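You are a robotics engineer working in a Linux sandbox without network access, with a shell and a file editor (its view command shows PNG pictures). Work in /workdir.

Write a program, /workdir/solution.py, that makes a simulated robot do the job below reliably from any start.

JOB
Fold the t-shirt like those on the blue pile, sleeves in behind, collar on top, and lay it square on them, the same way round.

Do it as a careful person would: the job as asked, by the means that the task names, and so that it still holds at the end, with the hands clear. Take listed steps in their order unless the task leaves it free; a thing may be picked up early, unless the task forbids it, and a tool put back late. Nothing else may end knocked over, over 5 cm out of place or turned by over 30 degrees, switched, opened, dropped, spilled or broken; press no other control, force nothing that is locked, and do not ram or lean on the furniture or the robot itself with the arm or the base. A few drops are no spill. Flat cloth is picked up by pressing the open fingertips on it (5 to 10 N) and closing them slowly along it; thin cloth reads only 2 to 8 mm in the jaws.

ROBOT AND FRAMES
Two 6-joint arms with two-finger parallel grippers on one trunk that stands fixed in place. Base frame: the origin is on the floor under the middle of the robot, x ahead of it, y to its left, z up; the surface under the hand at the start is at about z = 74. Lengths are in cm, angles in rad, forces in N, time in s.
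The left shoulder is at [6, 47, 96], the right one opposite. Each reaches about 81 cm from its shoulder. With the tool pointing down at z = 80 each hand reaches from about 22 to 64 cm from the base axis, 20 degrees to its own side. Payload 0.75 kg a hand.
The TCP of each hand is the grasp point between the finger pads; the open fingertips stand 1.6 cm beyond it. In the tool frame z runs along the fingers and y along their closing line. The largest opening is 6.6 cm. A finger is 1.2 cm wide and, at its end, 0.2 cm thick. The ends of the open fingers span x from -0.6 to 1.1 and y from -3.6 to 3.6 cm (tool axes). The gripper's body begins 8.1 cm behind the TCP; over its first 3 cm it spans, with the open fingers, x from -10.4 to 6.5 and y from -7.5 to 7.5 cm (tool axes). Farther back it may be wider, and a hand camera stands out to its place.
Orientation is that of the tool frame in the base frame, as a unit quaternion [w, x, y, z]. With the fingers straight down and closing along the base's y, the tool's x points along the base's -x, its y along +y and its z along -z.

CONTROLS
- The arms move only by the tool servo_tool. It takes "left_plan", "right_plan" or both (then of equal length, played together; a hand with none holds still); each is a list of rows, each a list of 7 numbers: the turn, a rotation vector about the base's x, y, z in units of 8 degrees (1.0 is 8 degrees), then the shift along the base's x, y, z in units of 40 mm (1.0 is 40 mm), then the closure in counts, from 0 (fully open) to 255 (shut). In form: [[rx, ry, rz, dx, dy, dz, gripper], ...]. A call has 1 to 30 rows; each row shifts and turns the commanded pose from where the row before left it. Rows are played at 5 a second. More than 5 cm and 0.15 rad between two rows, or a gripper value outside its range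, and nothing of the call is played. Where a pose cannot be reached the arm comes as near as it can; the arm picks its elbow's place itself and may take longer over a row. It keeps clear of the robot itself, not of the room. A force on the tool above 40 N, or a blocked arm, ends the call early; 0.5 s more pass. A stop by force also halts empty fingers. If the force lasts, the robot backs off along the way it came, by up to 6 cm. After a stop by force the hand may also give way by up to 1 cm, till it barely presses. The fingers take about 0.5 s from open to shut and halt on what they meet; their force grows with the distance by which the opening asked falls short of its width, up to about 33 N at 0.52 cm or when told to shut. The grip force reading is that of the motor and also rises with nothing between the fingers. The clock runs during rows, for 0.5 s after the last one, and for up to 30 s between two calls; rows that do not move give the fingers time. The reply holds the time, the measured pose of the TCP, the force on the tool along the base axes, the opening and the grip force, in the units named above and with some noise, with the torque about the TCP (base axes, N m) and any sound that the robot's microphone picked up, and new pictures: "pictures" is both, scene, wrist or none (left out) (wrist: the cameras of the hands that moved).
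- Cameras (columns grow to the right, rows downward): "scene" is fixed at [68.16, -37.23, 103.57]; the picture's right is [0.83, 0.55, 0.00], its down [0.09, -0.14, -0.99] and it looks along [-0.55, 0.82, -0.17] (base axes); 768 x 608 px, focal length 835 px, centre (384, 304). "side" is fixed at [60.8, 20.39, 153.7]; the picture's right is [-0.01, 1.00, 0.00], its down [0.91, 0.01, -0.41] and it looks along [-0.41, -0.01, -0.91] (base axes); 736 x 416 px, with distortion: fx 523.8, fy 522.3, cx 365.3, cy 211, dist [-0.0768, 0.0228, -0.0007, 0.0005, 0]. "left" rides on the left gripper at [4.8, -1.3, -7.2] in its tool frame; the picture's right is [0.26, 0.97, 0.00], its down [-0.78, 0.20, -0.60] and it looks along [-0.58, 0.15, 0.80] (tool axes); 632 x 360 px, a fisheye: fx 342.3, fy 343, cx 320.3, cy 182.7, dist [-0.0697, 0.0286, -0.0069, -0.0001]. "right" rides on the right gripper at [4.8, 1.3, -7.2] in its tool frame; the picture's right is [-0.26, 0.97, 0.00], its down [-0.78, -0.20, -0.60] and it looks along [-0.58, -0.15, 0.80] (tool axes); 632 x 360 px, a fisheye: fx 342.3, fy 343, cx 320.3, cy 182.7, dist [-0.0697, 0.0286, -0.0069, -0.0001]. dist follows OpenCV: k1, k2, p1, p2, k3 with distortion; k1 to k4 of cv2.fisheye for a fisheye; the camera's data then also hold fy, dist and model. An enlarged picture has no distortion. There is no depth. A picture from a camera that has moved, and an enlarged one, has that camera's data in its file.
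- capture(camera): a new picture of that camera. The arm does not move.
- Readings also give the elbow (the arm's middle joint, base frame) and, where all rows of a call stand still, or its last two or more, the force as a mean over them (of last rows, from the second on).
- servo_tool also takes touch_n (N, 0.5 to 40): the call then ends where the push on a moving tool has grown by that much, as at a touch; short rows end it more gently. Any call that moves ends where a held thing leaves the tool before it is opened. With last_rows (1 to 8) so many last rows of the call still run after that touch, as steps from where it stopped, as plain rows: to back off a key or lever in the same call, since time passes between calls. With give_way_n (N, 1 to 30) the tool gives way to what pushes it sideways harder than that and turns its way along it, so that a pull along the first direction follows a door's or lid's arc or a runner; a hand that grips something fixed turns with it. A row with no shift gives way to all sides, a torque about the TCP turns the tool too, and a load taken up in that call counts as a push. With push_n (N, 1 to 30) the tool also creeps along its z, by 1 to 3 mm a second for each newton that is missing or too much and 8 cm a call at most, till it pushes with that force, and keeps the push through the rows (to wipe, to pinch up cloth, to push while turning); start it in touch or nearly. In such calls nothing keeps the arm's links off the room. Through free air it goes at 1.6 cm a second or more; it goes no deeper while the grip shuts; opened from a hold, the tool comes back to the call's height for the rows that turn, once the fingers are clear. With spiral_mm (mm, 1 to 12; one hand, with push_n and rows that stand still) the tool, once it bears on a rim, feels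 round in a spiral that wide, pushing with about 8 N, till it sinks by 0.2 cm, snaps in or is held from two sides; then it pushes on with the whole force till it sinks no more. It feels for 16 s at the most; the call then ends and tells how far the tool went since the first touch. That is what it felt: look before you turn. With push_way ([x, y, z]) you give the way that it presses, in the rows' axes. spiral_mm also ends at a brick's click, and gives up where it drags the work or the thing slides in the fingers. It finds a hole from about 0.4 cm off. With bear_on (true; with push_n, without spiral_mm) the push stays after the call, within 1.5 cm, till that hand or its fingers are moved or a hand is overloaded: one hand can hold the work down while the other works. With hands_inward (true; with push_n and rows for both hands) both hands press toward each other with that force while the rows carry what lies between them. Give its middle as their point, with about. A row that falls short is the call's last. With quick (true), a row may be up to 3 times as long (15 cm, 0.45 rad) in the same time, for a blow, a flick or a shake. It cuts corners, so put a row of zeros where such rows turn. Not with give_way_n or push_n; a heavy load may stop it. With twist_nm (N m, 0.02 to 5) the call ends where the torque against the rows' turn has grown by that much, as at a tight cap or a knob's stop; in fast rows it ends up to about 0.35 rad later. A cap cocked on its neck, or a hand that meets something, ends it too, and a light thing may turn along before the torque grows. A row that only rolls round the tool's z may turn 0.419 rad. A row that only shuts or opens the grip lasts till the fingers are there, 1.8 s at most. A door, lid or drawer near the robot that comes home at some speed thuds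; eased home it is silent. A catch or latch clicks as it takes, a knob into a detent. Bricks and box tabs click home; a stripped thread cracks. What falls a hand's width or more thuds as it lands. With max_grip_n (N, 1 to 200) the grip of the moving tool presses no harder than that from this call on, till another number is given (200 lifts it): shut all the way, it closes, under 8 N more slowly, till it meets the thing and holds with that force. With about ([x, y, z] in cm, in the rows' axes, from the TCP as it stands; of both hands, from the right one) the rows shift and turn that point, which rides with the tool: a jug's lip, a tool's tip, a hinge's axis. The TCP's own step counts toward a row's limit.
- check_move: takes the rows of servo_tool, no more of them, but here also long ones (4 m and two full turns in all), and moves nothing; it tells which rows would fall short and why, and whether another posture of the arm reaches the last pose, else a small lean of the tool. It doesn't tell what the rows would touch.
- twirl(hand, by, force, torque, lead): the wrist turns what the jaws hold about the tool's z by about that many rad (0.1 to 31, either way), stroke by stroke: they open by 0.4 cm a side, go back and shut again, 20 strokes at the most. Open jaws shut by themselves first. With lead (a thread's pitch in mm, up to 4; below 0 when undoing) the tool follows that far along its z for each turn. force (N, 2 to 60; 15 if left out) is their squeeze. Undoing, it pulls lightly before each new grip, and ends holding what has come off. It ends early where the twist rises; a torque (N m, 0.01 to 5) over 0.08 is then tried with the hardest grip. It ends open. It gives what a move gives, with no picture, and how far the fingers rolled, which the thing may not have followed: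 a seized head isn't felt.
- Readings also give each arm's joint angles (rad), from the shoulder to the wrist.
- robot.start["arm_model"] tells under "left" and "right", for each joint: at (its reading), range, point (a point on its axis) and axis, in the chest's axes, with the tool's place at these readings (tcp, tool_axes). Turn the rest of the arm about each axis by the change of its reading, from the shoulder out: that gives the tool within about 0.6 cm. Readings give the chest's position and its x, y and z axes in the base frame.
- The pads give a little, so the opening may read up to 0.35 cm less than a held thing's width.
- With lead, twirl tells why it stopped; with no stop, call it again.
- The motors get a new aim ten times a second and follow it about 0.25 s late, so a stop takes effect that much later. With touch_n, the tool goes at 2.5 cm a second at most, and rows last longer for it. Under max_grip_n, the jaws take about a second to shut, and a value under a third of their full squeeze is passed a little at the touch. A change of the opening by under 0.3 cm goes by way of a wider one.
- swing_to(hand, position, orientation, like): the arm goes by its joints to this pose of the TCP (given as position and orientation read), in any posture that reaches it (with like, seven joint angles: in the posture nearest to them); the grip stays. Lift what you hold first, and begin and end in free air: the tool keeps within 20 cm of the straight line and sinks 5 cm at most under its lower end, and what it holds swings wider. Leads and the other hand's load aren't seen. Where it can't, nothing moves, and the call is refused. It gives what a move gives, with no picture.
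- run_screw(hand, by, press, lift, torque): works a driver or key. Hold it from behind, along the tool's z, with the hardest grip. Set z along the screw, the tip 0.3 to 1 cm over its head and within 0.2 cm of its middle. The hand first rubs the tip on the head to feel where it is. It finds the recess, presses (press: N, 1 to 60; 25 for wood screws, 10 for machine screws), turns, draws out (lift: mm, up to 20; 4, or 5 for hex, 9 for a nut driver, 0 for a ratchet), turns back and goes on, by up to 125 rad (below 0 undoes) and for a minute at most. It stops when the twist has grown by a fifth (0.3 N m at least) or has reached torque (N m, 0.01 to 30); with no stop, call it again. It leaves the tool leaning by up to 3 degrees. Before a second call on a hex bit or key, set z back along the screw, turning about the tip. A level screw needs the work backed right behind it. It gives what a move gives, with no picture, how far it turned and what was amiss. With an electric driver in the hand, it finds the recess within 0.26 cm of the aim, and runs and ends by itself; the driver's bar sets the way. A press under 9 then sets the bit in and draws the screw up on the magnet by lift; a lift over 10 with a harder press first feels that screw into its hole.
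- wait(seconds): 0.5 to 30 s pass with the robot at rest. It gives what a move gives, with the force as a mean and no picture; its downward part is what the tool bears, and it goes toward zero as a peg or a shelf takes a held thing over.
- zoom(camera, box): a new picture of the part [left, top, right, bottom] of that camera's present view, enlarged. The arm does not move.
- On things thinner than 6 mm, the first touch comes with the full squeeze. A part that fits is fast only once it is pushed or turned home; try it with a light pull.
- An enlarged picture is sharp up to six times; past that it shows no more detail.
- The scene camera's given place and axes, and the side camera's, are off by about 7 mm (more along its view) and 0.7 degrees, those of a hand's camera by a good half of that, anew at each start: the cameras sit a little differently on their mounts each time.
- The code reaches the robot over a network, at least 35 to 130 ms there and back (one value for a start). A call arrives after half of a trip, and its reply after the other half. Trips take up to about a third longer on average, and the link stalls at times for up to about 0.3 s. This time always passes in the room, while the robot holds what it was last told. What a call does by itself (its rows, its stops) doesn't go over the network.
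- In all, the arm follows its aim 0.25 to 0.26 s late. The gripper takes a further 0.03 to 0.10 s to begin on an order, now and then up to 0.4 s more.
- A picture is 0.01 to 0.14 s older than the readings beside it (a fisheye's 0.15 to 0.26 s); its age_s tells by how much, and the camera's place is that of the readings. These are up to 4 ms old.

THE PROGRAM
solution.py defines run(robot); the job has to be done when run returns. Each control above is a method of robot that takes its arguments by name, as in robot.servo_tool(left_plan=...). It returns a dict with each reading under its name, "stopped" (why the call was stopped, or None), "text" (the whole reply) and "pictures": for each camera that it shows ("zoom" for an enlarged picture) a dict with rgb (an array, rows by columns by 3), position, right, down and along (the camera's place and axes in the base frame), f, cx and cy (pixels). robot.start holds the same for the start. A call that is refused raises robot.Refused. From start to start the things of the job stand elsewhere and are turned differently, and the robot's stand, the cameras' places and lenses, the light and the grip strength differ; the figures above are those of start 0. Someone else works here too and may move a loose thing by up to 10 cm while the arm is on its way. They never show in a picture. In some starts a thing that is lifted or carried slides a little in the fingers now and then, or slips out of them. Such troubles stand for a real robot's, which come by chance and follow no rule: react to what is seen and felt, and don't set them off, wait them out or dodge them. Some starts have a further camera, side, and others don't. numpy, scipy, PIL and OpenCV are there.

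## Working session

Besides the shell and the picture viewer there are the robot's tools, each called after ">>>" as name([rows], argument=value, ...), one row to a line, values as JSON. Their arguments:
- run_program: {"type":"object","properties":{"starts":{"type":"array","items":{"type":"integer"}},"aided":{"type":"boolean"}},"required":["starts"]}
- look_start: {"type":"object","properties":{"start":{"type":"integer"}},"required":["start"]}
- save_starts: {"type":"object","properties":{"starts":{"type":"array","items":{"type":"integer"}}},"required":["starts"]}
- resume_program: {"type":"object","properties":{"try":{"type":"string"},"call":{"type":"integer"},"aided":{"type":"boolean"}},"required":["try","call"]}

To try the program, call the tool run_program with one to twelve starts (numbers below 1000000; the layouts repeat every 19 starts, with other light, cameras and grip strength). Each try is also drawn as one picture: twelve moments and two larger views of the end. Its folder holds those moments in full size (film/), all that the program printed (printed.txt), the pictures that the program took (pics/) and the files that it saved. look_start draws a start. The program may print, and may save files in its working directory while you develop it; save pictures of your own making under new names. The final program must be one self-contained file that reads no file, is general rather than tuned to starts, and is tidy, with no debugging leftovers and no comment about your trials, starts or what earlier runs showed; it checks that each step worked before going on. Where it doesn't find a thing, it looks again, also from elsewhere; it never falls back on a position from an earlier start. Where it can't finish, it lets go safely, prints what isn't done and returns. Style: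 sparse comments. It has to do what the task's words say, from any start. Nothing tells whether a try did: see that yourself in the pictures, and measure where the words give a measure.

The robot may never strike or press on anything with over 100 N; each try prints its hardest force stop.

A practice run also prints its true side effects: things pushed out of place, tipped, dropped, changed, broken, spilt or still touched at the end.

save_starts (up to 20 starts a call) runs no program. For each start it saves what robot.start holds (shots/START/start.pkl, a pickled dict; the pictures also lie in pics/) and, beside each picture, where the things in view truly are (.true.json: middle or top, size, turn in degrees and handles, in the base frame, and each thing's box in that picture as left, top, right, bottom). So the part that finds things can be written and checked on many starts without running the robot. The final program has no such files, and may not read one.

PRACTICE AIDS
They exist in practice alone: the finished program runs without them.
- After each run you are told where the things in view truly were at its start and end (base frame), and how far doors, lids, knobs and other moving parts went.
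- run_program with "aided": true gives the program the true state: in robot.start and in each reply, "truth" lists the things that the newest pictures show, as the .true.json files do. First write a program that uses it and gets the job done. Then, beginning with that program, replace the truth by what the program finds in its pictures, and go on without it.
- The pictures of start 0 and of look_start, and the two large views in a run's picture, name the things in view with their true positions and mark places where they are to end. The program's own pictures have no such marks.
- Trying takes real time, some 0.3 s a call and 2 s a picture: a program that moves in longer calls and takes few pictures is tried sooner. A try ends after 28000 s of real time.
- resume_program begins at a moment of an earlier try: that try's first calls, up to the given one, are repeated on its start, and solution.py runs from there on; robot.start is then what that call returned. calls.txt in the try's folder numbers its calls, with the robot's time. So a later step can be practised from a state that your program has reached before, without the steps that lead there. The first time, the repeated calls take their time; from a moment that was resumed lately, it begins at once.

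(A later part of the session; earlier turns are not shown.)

```bash
cd /workdir && ls && ls dev && wc -l src/* && cat dev/build.sh && cat src/a_core.py
```

```text
dev
old
pics
runs
shots
solution.py
src
start0
build.sh
cam.py
canon.py
crop.py
dry.py
dry2.py
e1.py
e2.py
e3.py
e4.py
fake.py
final.py
lib0.py
lib1.py
logs.py
maps.py
moved.py
pick.py
pnp.py
pnp2.py
pnp3.py
pnp4.py
rec.py
sheet.py
sum.sh
t10.py
t11.py
t2.py
t3.py
t4.py
t5.py
t6.py
t7.py
t8.py
t9.py
tcal.py
var.py
  241 src/a_core.py
  254 src/b_eye.py
  180 src/c_shape.py
  124 src/d_hands.py
  273 src/e_job.py
 1072 total
cd /workdir; cat src/a_core.py src/b_eye.py src/c_shape.py src/d_hands.py src/e_job.py > solution.py
[ "$1" = final ] || cat dev/var.py dev/rec.py $1 >> solution.py
"""Fold the t-shirt and lay it on the blue pile.

Points on the table are complex numbers x + iy in cm; angles are in degrees.
A pose is [x, y, z of the fingertips, yaw, lean x, lean y, opening].
"""
import contextlib
import itertools

import cv2
import numpy as np
from scipy import ndimage
from scipy.spatial.transform import Rotation as Rot

HANDS = ("left", "right")
OTHER = {"left": "right", "right": "left"}
TABLE = 74.0
OPEN = 6.6
TIP = 1.6
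DOWN = Rot.from_matrix(np.diag([-1.0, 1.0, -1.0]))
UP = np.array([0.0, 0.0, 1.0])


class Trouble(Exception):
    pass


def way(angle):
    return np.exp(1j * np.radians(angle))


def angle(c):
    return np.degrees(np.angle(c))


def unit(c):
    return c / abs(c)


def dot(a, b):
    return (a * np.conj(b)).real


def flat(p):
    return complex(p[0], p[1])


def patch(low, high):
    return np.add.outer(np.linspace(low.real, high.real, 7), 1j * np.linspace(low.imag, high.imag, 7)).ravel()


def raised(at, height):
    return np.stack([at.real, at.imag, np.full(at.shape, TABLE + height)], -1)


def pose(at, height, yaw, lean=0j, opening=0.0):
    return np.array([at.real, at.imag, TABLE + height, yaw, lean.real, lean.imag, opening])


def shifted(q, by=0j, up=0.0, opening=None):
    q = q + [by.real, by.imag, up, 0, 0, 0, 0]
    if opening is not None:
        q[6] = opening
    return q


def attitude(q):
    lean = Rot.from_rotvec(np.stack([q[..., 5], -q[..., 4], 0 * q[..., 4]], -1), degrees=True)
    return lean * Rot.from_rotvec(q[..., 3:4] * UP, degrees=True) * DOWN


def pose_of(tip, turn, yaw_near, opening):
    z = turn.apply(UP)
    lean = unit(flat(z) + 1e-9) * np.degrees(np.arccos(np.clip(-z[2], -1, 1)))
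    q = pose(flat(tip), tip[2] - TABLE, yaw_near, lean, opening)
    q[3] -= (attitude(q).inv() * turn).as_rotvec(degrees=True)[2]
    return q


class Arm:
    """Geometry of one arm, and the fitted difference between its readings and its true pose."""

    SPREAD = np.repeat([2.5, 0.3, 0.25, 0.4, 0.35], [6, 6, 3, 3, 3])
    BODY = np.array([(-10.4, 0, -9.7), (6.5, 0, -9.7), (0, 7.5, -9.7), (0, -7.5, -9.7)])

    def __init__(self, start, hand):
        model = start["arm_model"][hand]
        points = np.array(model["point"])
        self.shoulder = points[1] + start["chest position"]
        self.foot = flat(self.shoulder)
        self.upper = np.linalg.norm(points[3] - points[1])
        self.fore = np.linalg.norm(points[5] - points[3])
        self.hand = np.linalg.norm(model["tcp"] - points[5]) + TIP
        self.errors = np.zeros(len(self.SPREAD))

    def links(self, q):
        tool = attitude(q).as_matrix()
        wrist = q[:3] - self.hand * tool[:, 2]
        d = wrist - self.shoulder
        span = np.linalg.norm(d)
        bend = (self.upper ** 2 + span ** 2 - self.fore ** 2) / (2 * self.upper * span)
        stoop = np.arctan2(abs(flat(d)), d[2]) - np.arccos(min(bend, 1.0))
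        out = unit(flat(d)) * np.sin(stoop)
        elbow = self.shoulder + self.upper * np.array([out.real, out.imag, np.cos(stoop)])
        fore = (wrist - elbow) / np.linalg.norm(wrist - elbow)
        across = np.array([-d[1], d[0], 0]) / abs(flat(d))
        hinge = np.cross(fore, tool[:, 2])
        axes = np.array([UP, across, across, fore, hinge / np.linalg.norm(hinge), tool[:, 2]])
        return elbow, wrist, axes, tool

    def balls(self, q):
        """Centres and radii that cover the forearm and the gripper."""
        elbow, wrist, _, tool = self.links(q)
        gripper = q[:3] + np.array([(0, 0, -4), (0, 0, -11), (0, 0, -17), (-9, 0, -14)]) @ tool.T
        return zip(np.vstack([np.linspace(elbow, wrist, 8), gripper]), [6] * 9 + [9, 7, 6])

    def reaches(self, q):
        elbow, wrist, axes, tool = self.links(q)
        return (np.linalg.norm(wrist - self.shoulder) < self.upper + self.fore - 0.9 - (q[2] - TABLE) / 50
                and elbow[2] > self.shoulder[2] + 5.2
                and -0.5 < axes[3] @ axes[5] < 0.975
                and axes[4] @ axes[1] > 0.2
                and axes[4] @ tool[:, 1] > -0.985
                and q[2] + (self.BODY @ tool[2]).min() > TABLE + 1)

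    def leaning(self, at, height, yaw, opening=0.0, toward=None, least=0.0, most=100.0, bias=0j):
        """The most upright command that brings the fingertips to the point."""
        toward = unit(at - self.foot) if toward is None else toward
        for lean in np.arange(least, most, 3.0):
            q = pose(at, height, yaw, bias + toward * lean, opening)
            if self.reaches(q) and self.reaches(self.aimed(q)):
                return self.aimed(q)
        raise Trouble("a place that is needed lies out of reach")

    def eased(self, q):
        """The command, leaning further out if it has to."""
        out = unit(flat(q) - self.foot)
        more = (q + [0, 0, 0, 0, lean * out.real, lean * out.imag, 0] for lean in range(0, 40, 2))
        return next(filter(self.reaches, more), q)

    def level(self, at, height, yaw, opening, least=0.0):
        """Like leaning, with both fingertips at one height and room to press; the yaw yields as far as it must."""
        outward = angle(at - self.foot)
        for most in (32, 47):
            for turn in np.linspace(yaw, outward + 160 * round((yaw - outward) / 200), 12):
                with contextlib.suppress(Trouble):
                    toward = way(turn) * np.sign(dot(way(turn), at - self.foot))
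                    return shifted(self.leaning(at, height - 1.5, turn, opening, toward, least, most), up=1.5)
        raise Trouble("a place that is needed lies out of reach")

    def error_basis(self, q):
        """Maps the error terms to a turn (degrees) about the fingertips and a shift (cm)."""
        elbow, wrist, axes, tool = self.links(q)
        pivots = np.array([self.shoulder, self.shoulder, elbow, wrist, wrist, wrist])
        basis = np.zeros((6, len(self.SPREAD)))
        basis[:3, :6] = basis[:3, 6:12] = axes.T
        basis[3:, 6:12] = np.radians(np.cross(axes, q[:3] - pivots)).T
        basis[3:, 12:15] = np.eye(3)
        basis[:3, 15:18] = basis[3:, 18:] = tool
        return basis

    def aimed(self, q):
        """What to ask for so that the fingers truly get to q."""
        error = self.error_basis(q)[:, :15] @ self.errors[:15]
        return pose_of(q[:3] - error[3:], Rot.from_rotvec(-error[:3], degrees=True) * attitude(q), q[3], q[6])


class Rig:
    """Moves the hands through absolute poses."""

    def __init__(self, robot):
        self.robot = robot
        self.reply = robot.start
        self.arm = {h: Arm(robot.start, h) for h in HANDS}
        self.goal = {h: np.zeros(7) for h in HANDS}
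        self.goal = {h: self.read(h) for h in HANDS}
        for q in self.goal.values():
            q[3:6] *= np.abs(q[3:6]).max() > 3

    def read(self, hand):
        w, *xyz = self.reply[hand + "_orientation"]
        turn = Rot.from_quat([*xyz, w])
        tip = self.reply[hand + "_position"] + turn.apply(TIP * UP)
        return pose_of(tip, turn, self.goal[hand][3], self.reply[hand + "_opening"])

    def force(self, hand):
        return np.array(self.reply.get(hand + "_mean force") or self.reply[hand + "_contact_force"])

    @staticmethod
    def rows(track):
        turns = attitude(track)
        return np.c_[(turns[1:] * turns[:-1].inv()).as_rotvec(degrees=True) / 8,
                     np.diff(track[:, :3] - turns.apply(TIP * UP), axis=0) / 4,
                     np.clip(255 * (1 - track[1:, 6] / OPEN), 0, 255)]

    def tracks(self, paths, step, twist, least, pause):
        tracks = {h: self.goal[h][None] for h in paths}
        for stops in zip(*(np.atleast_2d(p) for p in paths.values())):
            count = least
            while True:
                legs = {h: np.linspace(tracks[h][-1], q, count + 1) for h, q in zip(paths, stops)}
                rows = np.vstack([self.rows(leg) for leg in legs.values()])
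                excess = max(np.linalg.norm(rows[:, :3], axis=1).max() * 8 / twist,
                             np.linalg.norm(rows[:, 3:6], axis=1).max() * 4 / step)
                if excess <= 1:
                    break
                count = max(count + 1, int(count * excess))
            tracks = {h: np.vstack([tracks[h], legs[h][1:]]) for h in paths}
        return {h: np.vstack([t] + [t[-1]] * pause) for h, t in tracks.items()}

    def move(self, paths, step=4.5, least=1, pause=0, **options):
        """Plays the paths together; False if the robot ended the move early."""
        if step > 5:
            options["quick"] = True
        tracks = self.tracks(paths, step, 18 if step > 5 else 8.4, least, pause)
        for first in range(0, len(next(iter(tracks.values()))) - 1, 30):
            parts = {h: t[first:first + 31] for h, t in tracks.items()}
            self.reply = self.robot.servo_tool(**{h + "_plan": self.rows(t).tolist() for h, t in parts.items()},
                                               **options)
            if self.reply["stopped"] or "out of reach" in self.reply["text"]:
                for h, t in parts.items():
                    self.resume_from(h, t)
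                return False
            self.goal.update({h: t[-1] for h, t in parts.items()})
        return True

    def resume_from(self, hand, track):
        fine = np.vstack([np.linspace(a, b, 8) for a, b in zip(track, track[1:])])
        now = self.read(hand)
        gap = np.linalg.norm(fine[:, :3] - now[:3], axis=1) + 15 * (attitude(fine) * attitude(now).inv()).magnitude()
        self.goal[hand] = fine[gap.argmin()]
        if gap.min() > 1.8:
            self.goal[hand][:6] = self.read(hand)[:6]

    def go(self, paths, **options):
        """Like move, but goes on past a row that fell short, and gives up at a stop."""
        paths = {h: np.atleast_2d(p) for h, p in paths.items()}
        while all(map(len, paths.values())) and not self.move(paths, **options):
            if self.reply["stopped"]:
                raise Trouble("a move was stopped: " + self.reply["stopped"])
            passed = sum(np.linalg.norm(p[:, :3] - self.goal[h][:3], axis=1) for h, p in paths.items()).argmin()
            paths = {h: p[passed + 1:] for h, p in paths.items()}
```

```bash
cd /workdir && cat src/b_eye.py src/c_shape.py
```

```text
class Grid:
    """A top view of the table."""

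    def __init__(self, low=8 - 76j, high=90 + 66j, scale=5):
        self.low, self.scale = low, scale
        self.cells = np.add.outer(np.arange(low.real, high.real, 1 / scale), 1j * np.arange(low.imag, high.imag, 1 / scale))

    def place(self, pixels):
        pixels = np.reshape(pixels, (-1, 2))
        return self.low + (pixels[:, 1] + 1j * pixels[:, 0]) / self.scale

    def value(self, image, at):
        at = (np.asarray(at) - self.low) * self.scale
        return image[np.clip(np.rint(at.real).astype(int), 0, image.shape[0] - 1),
                     np.clip(np.rint(at.imag).astype(int), 0, image.shape[1] - 1)]


GRID = Grid()


def disc(size):
    return cv2.getStructuringElement(cv2.MORPH_ELLIPSE, (size, size))


class View:
    """One picture of a hand's fisheye camera, taken with open fingers."""

    FINGERS = ([(-20, 238), (205, 138), (236, 165), (212, 370), (-20, 370)],
               [(422, 84), (660, 108), (660, 370), (508, 370), (422, 135)])

    def __init__(self, picture, hand, arms, poses):
        self.picture, self.hand, self.arm = picture, hand, arms[hand]
        self.pose, self.tip = poses[hand], poses[hand][:3]
        self.basis = self.arm.error_basis(poses[hand])
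        self.own_error = np.zeros(6)
        self.settle()
        self.clear = np.ones(picture["rgb"].shape[:2], np.uint8)
        for finger in self.FINGERS:
            finger = np.array(finger)
            if hand == "left":
                finger[:, 0] = 2 * picture["cx"] - finger[:, 0]
            cv2.fillPoly(self.clear, [finger], 0)
            cv2.polylines(self.clear, [finger], True, 0, 19)
        for centre, radius in arms[OTHER[hand]].balls(poses[OTHER[hand]]):
            u, v = self.pixels(centre)
            size = picture["f"] * radius / np.linalg.norm(centre - self.place)
            cv2.circle(self.clear, (int(u), int(v)), int(1.15 * size) + 9, 0, -1)

    def settle(self):
        error = self.basis @ self.arm.errors + self.own_error
        turn = Rot.from_rotvec(error[:3], degrees=True)
        self.axes = turn.apply([self.picture[k] for k in ("right", "down", "along")])
        self.place = self.tip + turn.apply(self.picture["position"] - self.tip) + error[3:]

    def bent(self, theta):
        k, t2 = self.picture["dist"].tolist(), theta * theta
        return theta * (1 + t2 * (k[0] + t2 * (k[1] + t2 * (k[2] + t2 * k[3]))))

    def pixels(self, points):
        p = self.picture
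        x, y, z = np.moveaxis(((points - self.place) @ self.axes.T).astype(np.float32), -1, 0)
        r = np.sqrt(x * x + y * y) + 1e-6
        theta = np.arctan2(r, z)
        gain = self.bent(theta) / r
        return np.where(theta < 1.1, p["f"] * x * gain + p["cx"] - 0.5, -5000), p["fy"] * y * gain + p["cy"] - 0.5

    def from_above(self, height):
        """The picture laid on the level plane at that height, and where it is of use."""
        u, v = self.pixels(raised(GRID.cells, height))
        u, v = u.astype(np.float32), v.astype(np.float32)
        steep = np.abs(GRID.cells - flat(self.place)) < 1.6 * (self.place[2] - TABLE - height)
        return (cv2.remap(self.picture["rgb"], u, v, cv2.INTER_CUBIC, borderMode=cv2.BORDER_REPLICATE),
                (cv2.remap(self.clear, u, v, cv2.INTER_NEAREST) > 0) & steep)

    def moved(self, arms, poses):
        """The view that this camera would have with the hands in those poses."""
        turn = attitude(poses[self.hand]) * attitude(self.pose).inv()
        axes = {k: turn.apply(self.picture[k]) for k in ("right", "down", "along")}
        place = poses[self.hand][:3] + turn.apply(self.picture["position"] - self.tip)
        return View({**self.picture, **axes, "position": place}, self.hand, arms, poses)

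    def worth(self, at, height):
        """How well each point is seen: 0 if hidden, and most from straight above."""
        u, v = (np.float32(p)[None] for p in self.pixels(raised(at, height)))
        slant = np.abs(at - flat(self.place)) / (self.place[2] - TABLE - height)
        return cv2.remap(self.clear, u, v, cv2.INTER_NEAREST)[0] * np.maximum(1.5 - slant, 0)

    def rays(self, at, height):
        return (raised(at, height) - self.place) @ self.axes.T

    def hits(self, rays, height):
        """Where the rays meet the plane, their slope, and how that changes with the view's six errors."""
        d = rays @ self.axes
        slope = d[:, :2] / d[:, 2:]
        points = self.place + d / d[:, 2:] * (TABLE + height - self.place[2])[:, None]
        motion = np.concatenate([np.radians(np.cross(np.eye(3), (points - self.tip)[:, None])),
                                 np.broadcast_to(np.eye(3), (len(d), 3, 3))], 1)
        change = motion[:, :, :2] - motion[:, :, 2:] * slope[:, None]
        return points[:, :2], slope, change.transpose(0, 2, 1)


def blueness(rgb):
    rgb = cv2.GaussianBlur(rgb.astype(np.float32), (0, 0), 0.8)
    return (rgb[..., 2] - rgb[..., 0]) / (rgb[..., 2] + rgb[..., 0] + 8)


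BLUE = 0.14


def texture(rgb, seen):
    grey = np.log(rgb.astype(np.float32).mean(-1) + 5)
    both = np.dstack([grey, blueness(rgb)]) * seen[..., None]
    weight = seen.astype(np.float32)

    def smooth(sigma):
        return cv2.GaussianBlur(both, (0, 0), sigma) / (cv2.GaussianBlur(weight, (0, 0), sigma)[..., None] + 1e-4)

    return (smooth(0.8) - smooth(5)) * weight[..., None]


def near_cloth(rgb, seen, margin):
    cloth = cv2.morphologyEx(((blueness(rgb) > BLUE) & seen).astype(np.uint8), cv2.MORPH_OPEN, disc(5))
    return cv2.dilate(cloth, np.ones((13, 13))) & cv2.erode(seen.astype(np.uint8), np.ones((margin, margin)), borderValue=0)


def rough_matches(views):
    """Pairs of views with the table points that look alike in both, however far off the views are."""
    sift = cv2.SIFT_create(400, contrastThreshold=0.012)
    found = []
    for view in views:
        rgb, seen = view.from_above(0.4)
        keys, marks = sift.detectAndCompute(np.ascontiguousarray(rgb[..., 0]), near_cloth(rgb, seen, 9))
        found.append((GRID.place([k.pt for k in keys]), way(np.array([k.angle for k in keys])), marks))
    for (i, (a, turn_a, marks_a)), (j, (b, turn_b, marks_b)) in itertools.combinations(enumerate(found), 2):
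        if min(len(a), len(b)) < 5:
            continue
        cost = (marks_a ** 2).sum(1)[:, None] + (marks_b ** 2).sum(1) - 2 * marks_a @ marks_b.T
        cost[(np.abs(a[:, None] - b) > 18) | (dot(turn_a[:, None], turn_b) < 0.85)] = 3e5
        two = np.partition(cost, 1, axis=1)
        good = (two[:, 0] < 0.6 * two[:, 1]) & (two[:, 0] < 9e4)
        a, b = a[good], b[cost.argmin(1)[good]]
        agree = (np.abs((a - b)[:, None] - (a - b)) < 0.5 + 0.25 * np.abs(a[:, None] - a)).sum(1)
        good = (agree >= 5) & (agree > 0.6 * len(a))
        if good.sum() >= 4:
            yield i, j, a[good], b[good]


def fine_matches(views, half=11, search=9):
    found = []
    for view in views:
        rgb, seen = view.from_above(0.4)
        image, usable = texture(rgb, seen), near_cloth(rgb, seen, 2 * half + 3)
        edge = half + search + 1
        usable[:edge] = usable[-edge:] = usable[:, :edge] = usable[:, -edge:] = 0
        corners = cv2.goodFeaturesToTrack(image[..., 0] - image[..., 1], 70, 0.004, 12, mask=usable, blockSize=9)
        found.append((image, usable, [] if corners is None else corners.reshape(-1, 2).astype(int)))
    for (i, (first, _, corners)), (j, (second, usable, _)) in itertools.combinations(enumerate(found), 2):
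        pairs = []
        for u, v in corners:
            if not usable[v, u]:
                continue
            wide = half + search
            score = cv2.matchTemplate(second[v - wide:v + wide + 1, u - wide:u + wide + 1],
                                      first[v - half:v + half + 1, u - half:u + half + 1], cv2.TM_CCOEFF_NORMED)
            _, best, _, (x, y) = cv2.minMaxLoc(score)
            if best < 0.75 or min(x, y) == 0 or max(x, y) == 2 * search:
                continue
            s = score[y - 1:y + 2, x - 1:x + 2]
            mixed = (s[0, 2] + s[2, 0] - s[0, 0] - s[2, 2]) / 4
            curve = np.array([[2 * best - s[1, 0] - s[1, 2], mixed], [mixed, 2 * best - s[0, 1] - s[2, 1]]])
            if np.linalg.eigvalsh(curve)[0] > 0.015:
                peak = np.linalg.solve(curve, [(s[1, 2] - s[1, 0]) / 2, (s[2, 1] - s[0, 1]) / 2])
                pairs.append([(u, v), peak + (u + x - search, v + y - search)])
        if len(pairs) >= 3:
            pairs = np.array(pairs)
            yield i, j, GRID.place(pairs[:, 0]), GRID.place(pairs[:, 1])


def adjust(views, matches, heights, fit_arms):
    """Robust least squares on the arms' and the views' errors, so that matched rays meet."""
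    count = len(Arm.SPREAD)
    spread = np.r_[Arm.SPREAD, Arm.SPREAD, np.tile(np.repeat([0.25, 0.12], 3), len(views))]
    x = np.concatenate([next(v.arm.errors for v in views if v.hand == h) if fit_arms else np.zeros(count) for h in HANDS]
                       + [v.own_error for v in views])
    lifts = []
    for n, view in enumerate(views):
        lift = np.zeros((6, len(x)))
        lift[:, 2 * count + 6 * n:][:, :6] = np.eye(6)
        lift[:, count * HANDS.index(view.hand):][:, :count] = view.basis * fit_arms
        lifts.append(lift)
    pairs = [(i, j, views[i].rays(a, 0.4), views[j].rays(b, 0.4), *heights((a + b) / 2)) for i, j, a, b in matches]
    miss = np.array([np.inf])
    for noise in (3, 1.5, 0.7, 0.35, 0.2, 0.12, 0.1, 0.1):
        normal, slope, misses = np.diag(spread ** -2.0), x / spread ** 2, []
        for i, j, rays_a, rays_b, height, doubt in pairs:
            (a, slant_a, move_a), (b, slant_b, move_b) = views[i].hits(rays_a, height), views[j].hits(rays_b, height)
            parallax = (slant_a - slant_b) * doubt[:, None]
            weight = np.linalg.inv(noise ** 2 * np.eye(2) + parallax[:, :, None] * parallax[:, None])
            size = np.einsum("ni,nij,nj->n", a - b, weight, a - b)
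            weight /= (1 + size / 2)[:, None, None]
            move, lift = np.concatenate([move_a, -move_b], 2), np.vstack([lifts[i], lifts[j]])
            weighted = (weight @ move).reshape(-1, 12)
            normal += lift.T @ (weighted.T @ move.reshape(-1, 12)) @ lift
            slope += lift.T @ (weighted.T @ (a - b).ravel())
            misses.append(np.sqrt(size) * noise)
        x = x - np.linalg.solve(normal, slope)
        for n, view in enumerate(views):
            if fit_arms:
                view.arm.errors = x[count * HANDS.index(view.hand):][:count]
            view.own_error = x[2 * count + 6 * n:][:6]
            view.settle()
        miss = np.concatenate(misses + [[np.inf]])
    return int((miss < 0.2).sum())


class Map:
    """The views merged into one top view."""

    def __init__(self, views, height=0.5):
        total, weights = 0, 1e-20
        for view in views:
            rgb, seen = view.from_above(height)
            slant = np.abs(GRID.cells - flat(view.place)) / (view.place[2] - TABLE)
            inside = np.minimum(cv2.distanceTransform(seen.astype(np.uint8), cv2.DIST_L2, 3) / 12, 1)
            weight = (inside ** 3 / (1 + slant ** 2) ** 10).astype(np.float32)
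            total, weights = total + rgb * weight[..., None], weights + weight
        self.rgb = total / weights[..., None]
        self.seen = weights > 1e-15
        self.blue = cv2.morphologyEx((blueness(self.rgb) > BLUE).astype(np.uint8), cv2.MORPH_OPEN, disc(3))

    def blobs(self):
        labels, _ = ndimage.label(ndimage.binary_fill_holes(self.blue))
        areas = np.bincount(labels.ravel())[1:] / GRID.scale ** 2
        return [labels == n + 1 for n in np.argsort(-areas) if areas[n] > 300]


def calibrate(views):
    def anywhere(at):
        return np.full(len(at), 0.4), np.full(len(at), 1.5)

    adjust(views, rough_matches(views), anywhere, True)
    top = Map(views)
    blobs = top.blobs()
    if not blobs:
        return 0
    shirt = cv2.dilate(blobs[0].astype(np.uint8), disc(15))
    printed = cv2.dilate((blobs[0] & (top.blue == 0)).astype(np.uint8), disc(9))

    def heights(at):
        return np.full(len(at), 0.35), np.where(GRID.value(printed, at), 0.2, np.where(GRID.value(shirt, at), 1.0, 30))

    return adjust(views, fine_matches(views), heights, True)


class Garment:
    """A blue patch with a print. Its own coordinates run from the emblem toward the collar (real) and leftward."""

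    PRINT, SEARCH = (Grid(-reach * (1 + 1j), reach * (1 + 1j)).cells for reach in (11, 30))

    def __init__(self, top, blob, guess=None):
        self.top, self.cells = top, GRID.cells[blob]
        inner = cv2.erode(blob.astype(np.uint8), disc(11)) > 0
        tint, light = blueness(top.rgb), top.rgb[..., 0]
        pale = np.clip(1 - tint / np.median(tint[blob]), 0, 1) * inner * (light > 1.2 * np.median(light[blob]))
        self.plain = inner & (cv2.dilate((pale > 0.4).astype(np.uint8), disc(9)) == 0)
        self.emblem, self.up = self.match_print(pale, *guess) if guess else self.read_print(pale > 0.4)
        self.origin = self.emblem
        self.print = GRID.value(pale, self.at(self.PRINT))

    @staticmethod
    def read_print(ink):
        """The emblem is the largest mark, and a line of words runs below it."""
        labels = ndimage.label(cv2.dilate(ink.astype(np.uint8), disc(5)))[0] * ink
        if labels.max() < 2:
            raise Trouble("the print of a shirt is not to be seen")
        largest = labels == np.bincount(labels[ink]).argmax()
        emblem = GRID.cells[largest].mean()
        words = GRID.cells[ink & ~largest & (np.abs(GRID.cells - emblem) < 14)]
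        if len(words) < 25 or largest.sum() < 150:
            raise Trouble("the print of a shirt is not to be seen")
        up = 1j * np.sqrt(unit(((words - words.mean()) ** 2).sum()))
        return emblem, up * np.sign(dot(up, emblem - words.mean()))

    def match_print(self, pale, pattern, emblem, up):
        """Finds a known print near the place and the direction that are expected."""
        pattern = np.float32((pattern - pattern.mean()) / (pattern.var() * pattern.size))
        found = []
        for turned in up * way(np.arange(-36, 37, 1.5)):
            score = cv2.matchTemplate(np.float32(GRID.value(pale, emblem + self.SEARCH * turned)), pattern, cv2.TM_CCORR)
            peak = np.unravel_index(score.argmax(), score.shape)
            found.append((score[peak], emblem + (self.SEARCH[peak] - self.PRINT[0, 0]) * turned, turned))
        score, emblem, up = np.mean(sorted(found, key=lambda f: f[0])[-2:], 0)
        self.score = score.real
        if score.real < 0.4:
            raise Trouble("the print of a shirt is not to be seen")
        return emblem, unit(up)

    def at(self, own):
        return self.origin + own * self.up

    def own(self, at):
        return (at - self.origin) / self.up

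    def rim(self, start, toward):
        """The last cloth on a line, in own coordinates."""
        p = (self.own(self.cells) - start) / toward
        return start + toward * p.real[np.abs(p.imag) < 0.4].max(initial=-99)

    def extent(self, toward):
        return np.quantile(dot(self.own(self.cells), toward), 0.9995)

    def collar(self, side):
        """The point where the collar meets the shoulder."""
        own = self.own(self.cells)
        own = own[np.abs(dot(own, side) - 8.5) < 5]
        if own.real.max(initial=0) < 15:
            raise Trouble("the collar is not to be seen")
        return own[dot(own, 1 + 0.1 * side).argsort()[-12:]].mean()

    def shoulder(self, side, out):
        """The shoulder's edge, that far to the side of the collar."""
        return self.rim(1j * self.collar(side).imag + out * side, 1)

    def creases(self):
        grey = cv2.GaussianBlur(np.log(self.top.rgb.mean(-1) + 5), (0, 0), 1.2)
        labels, _ = ndimage.label((np.hypot(*np.gradient(grey)) > 0.035) & self.plain, np.ones((3, 3)))
        return self.own(GRID.cells[(labels > 0) & (np.bincount(labels.ravel()) >= 30)[labels]])

    def flap_tip(self, side):
        """The innermost corner of a sleeve that lies over the chest, or None."""
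        edges = self.creases()
        edges = edges[(np.abs(edges.real - 3) < 9) & (np.abs(dot(edges, side) - 8) < 8)]
        if len(edges) < 100:
            return None
        return edges[dot(edges, side) < np.quantile(dot(edges, side), 0.03) + 3.8].mean()

    def squared(self):
        """Puts the origin in the middle of the outline."""
        stations = np.linspace(-self.extent(-1) + 4, self.extent(1) - 8, 15)
        left, right = (np.median([self.rim(a, side).imag for a in stations]) for side in (1j, -1j))
        self.length, self.width = self.extent(1) + self.extent(-1), left - right
        self.origin = self.at(complex(self.extent(1) - self.length / 2, (left + right) / 2))
        return self

    def halved(self):
        """For a shirt folded across: lays the axis through the collar, and notes how the fold runs to it."""
        neck = self.at((self.collar(1j) + self.collar(-1j)) / 2)
        self.up = unit(neck - self.emblem)
        fold = np.array([self.rim(1j * left, -1) for left in range(-14, 15, 2)])
        self.skew, self.below = np.median(angle((fold[7:] - fold[:-7]) / 1j)), -np.median(fold.real)
        self.up *= way(self.skew / 2)
        self.origin = neck - abs(neck - self.emblem) * self.up
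        return self


class Eye:
    """Looks at the table with the hand cameras. A stand is (bearing, distance, height, roll, lean) from the shoulder."""

    TOUR = [((-38, 42, 30, 0, 0), (45, 42, 30, 0, 0)),
            ((-22, 52, 26, -75, 10), (32, 52, 26, 75, 10)),
            ((-20, 58, 32, -150, 30), (42, 58, 32, 150, 30)),
            ((-42, 50, 28, 75, 10), (52, 40, 28, -60, 15))]
    SURVEY = [((-45, 48, 44, 150, 25), (25, 32, 44, -150, 20)),
              ((-35, 28, 44, 150, 25), (45, 48, 44, -150, 25)),
              ((-10, 52, 44, 140, 30), (25, 58, 44, -150, 40)),
              ((-30, 58, 44, 140, 40), (-5, 46, 44, -150, 30))]
    GLANCES = (range(-18, 19, 6), range(26, 60, 4), (34, 44), (-150, -100, 100, 150), (22, 38))

    def __init__(self, rig):
        self.rig = rig
        self.views, self.latest = [], {}

    def stand(self, hand, bearing, distance, height, roll, lean):
        return pose(self.rig.arm[hand].foot + distance * way(bearing), height, bearing + roll, lean * way(bearing), OPEN)

    def shoot(self, goals):
        if not self.rig.move(goals, step=8, pause=2):
            self.rig.move({h: self.rig.goal[h] for h in goals}, pause=2)
        poses = {h: self.rig.read(h) for h in HANDS}
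        for h in goals:
            self.latest[h] = View(self.rig.robot.capture(camera=h)["pictures"][h], h, self.rig.arm, poses)
        return [self.latest[h] for h in goals]

    def visit(self, stands, aside):
        change = np.array([4, -3, 0, 0, 0]) * aside
        return [v for pair in stands for v in self.shoot({h: self.stand(h, *(s + change)) for h, s in zip(HANDS, pair)})]

    def learn(self):
        """Fits the errors of the arms to views of the shirt from many sides."""
        for aside in range(3):
            close, self.views = self.visit(self.TOUR, aside), self.visit(self.SURVEY, aside)
            if calibrate(close + self.views) > 60:
                return
        raise Trouble("no shirt is to be seen")

    def glance(self, hand, places, height):
        """One hand takes as few pictures as show all the places."""
        arms, other = self.rig.arm, self.rig.read(OTHER[hand])
        bearing, balls = angle(places.mean() - arms[hand].foot), list(arms[OTHER[hand]].balls(other))
        stands = [self.stand(hand, bearing + turn, *rest) for turn, *rest in itertools.product(*self.GLANCES)]
        stands = [q for q in stands if abs(flat(q) - places.mean()) < 30 and arms[hand].reaches(q)
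                  and all(np.linalg.norm(q[:3] + 8 * UP - centre) > radius + 16 for centre, radius in balls)]
        if not stands:
            raise Trouble("there is no room to look")
        worth = np.array([self.latest[hand].moved(arms, {hand: q, OTHER[hand]: other}).worth(places, height) for q in stands])
        self.views, best = [], np.zeros(len(places))
        while not self.views or len(self.views) < 3 and worth[:, best == 0].any():
            rolls = np.abs([q[3] - self.rig.goal[hand][3] for q in stands])
            n = (np.maximum(worth, best).mean(1) - rolls / 6000).argmax()
            best = np.maximum(worth[n], best)
            self.views += self.shoot({hand: stands[n]})

    def find(self, read, hand=None, places=None, height=0.5):
        """Looks with one hand at the places, or with both at the table, and again from elsewhere if reading fails."""
        for aside in range(3):
            if hand:
                self.glance(hand, places + 0.4 * aside * (places - places.mean()), height)
            else:
                self.views = self.visit(self.SURVEY, aside)
            with contextlib.suppress(Trouble):
                return read()
        return read()

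    def garment(self, low, high, within=True, guess=None):
        """The largest printed patch, whose edge rises from low to high."""
        top = Map(self.views, high)
        top.blue &= within
        foot = ndimage.binary_fill_holes(Map(self.views, low).blue) if high > low else True
        for blob in top.blobs():
            with contextlib.suppress(Trouble):
                return Garment(top, blob & foot, guess)
        raise Trouble("no shirt is to be seen")
```

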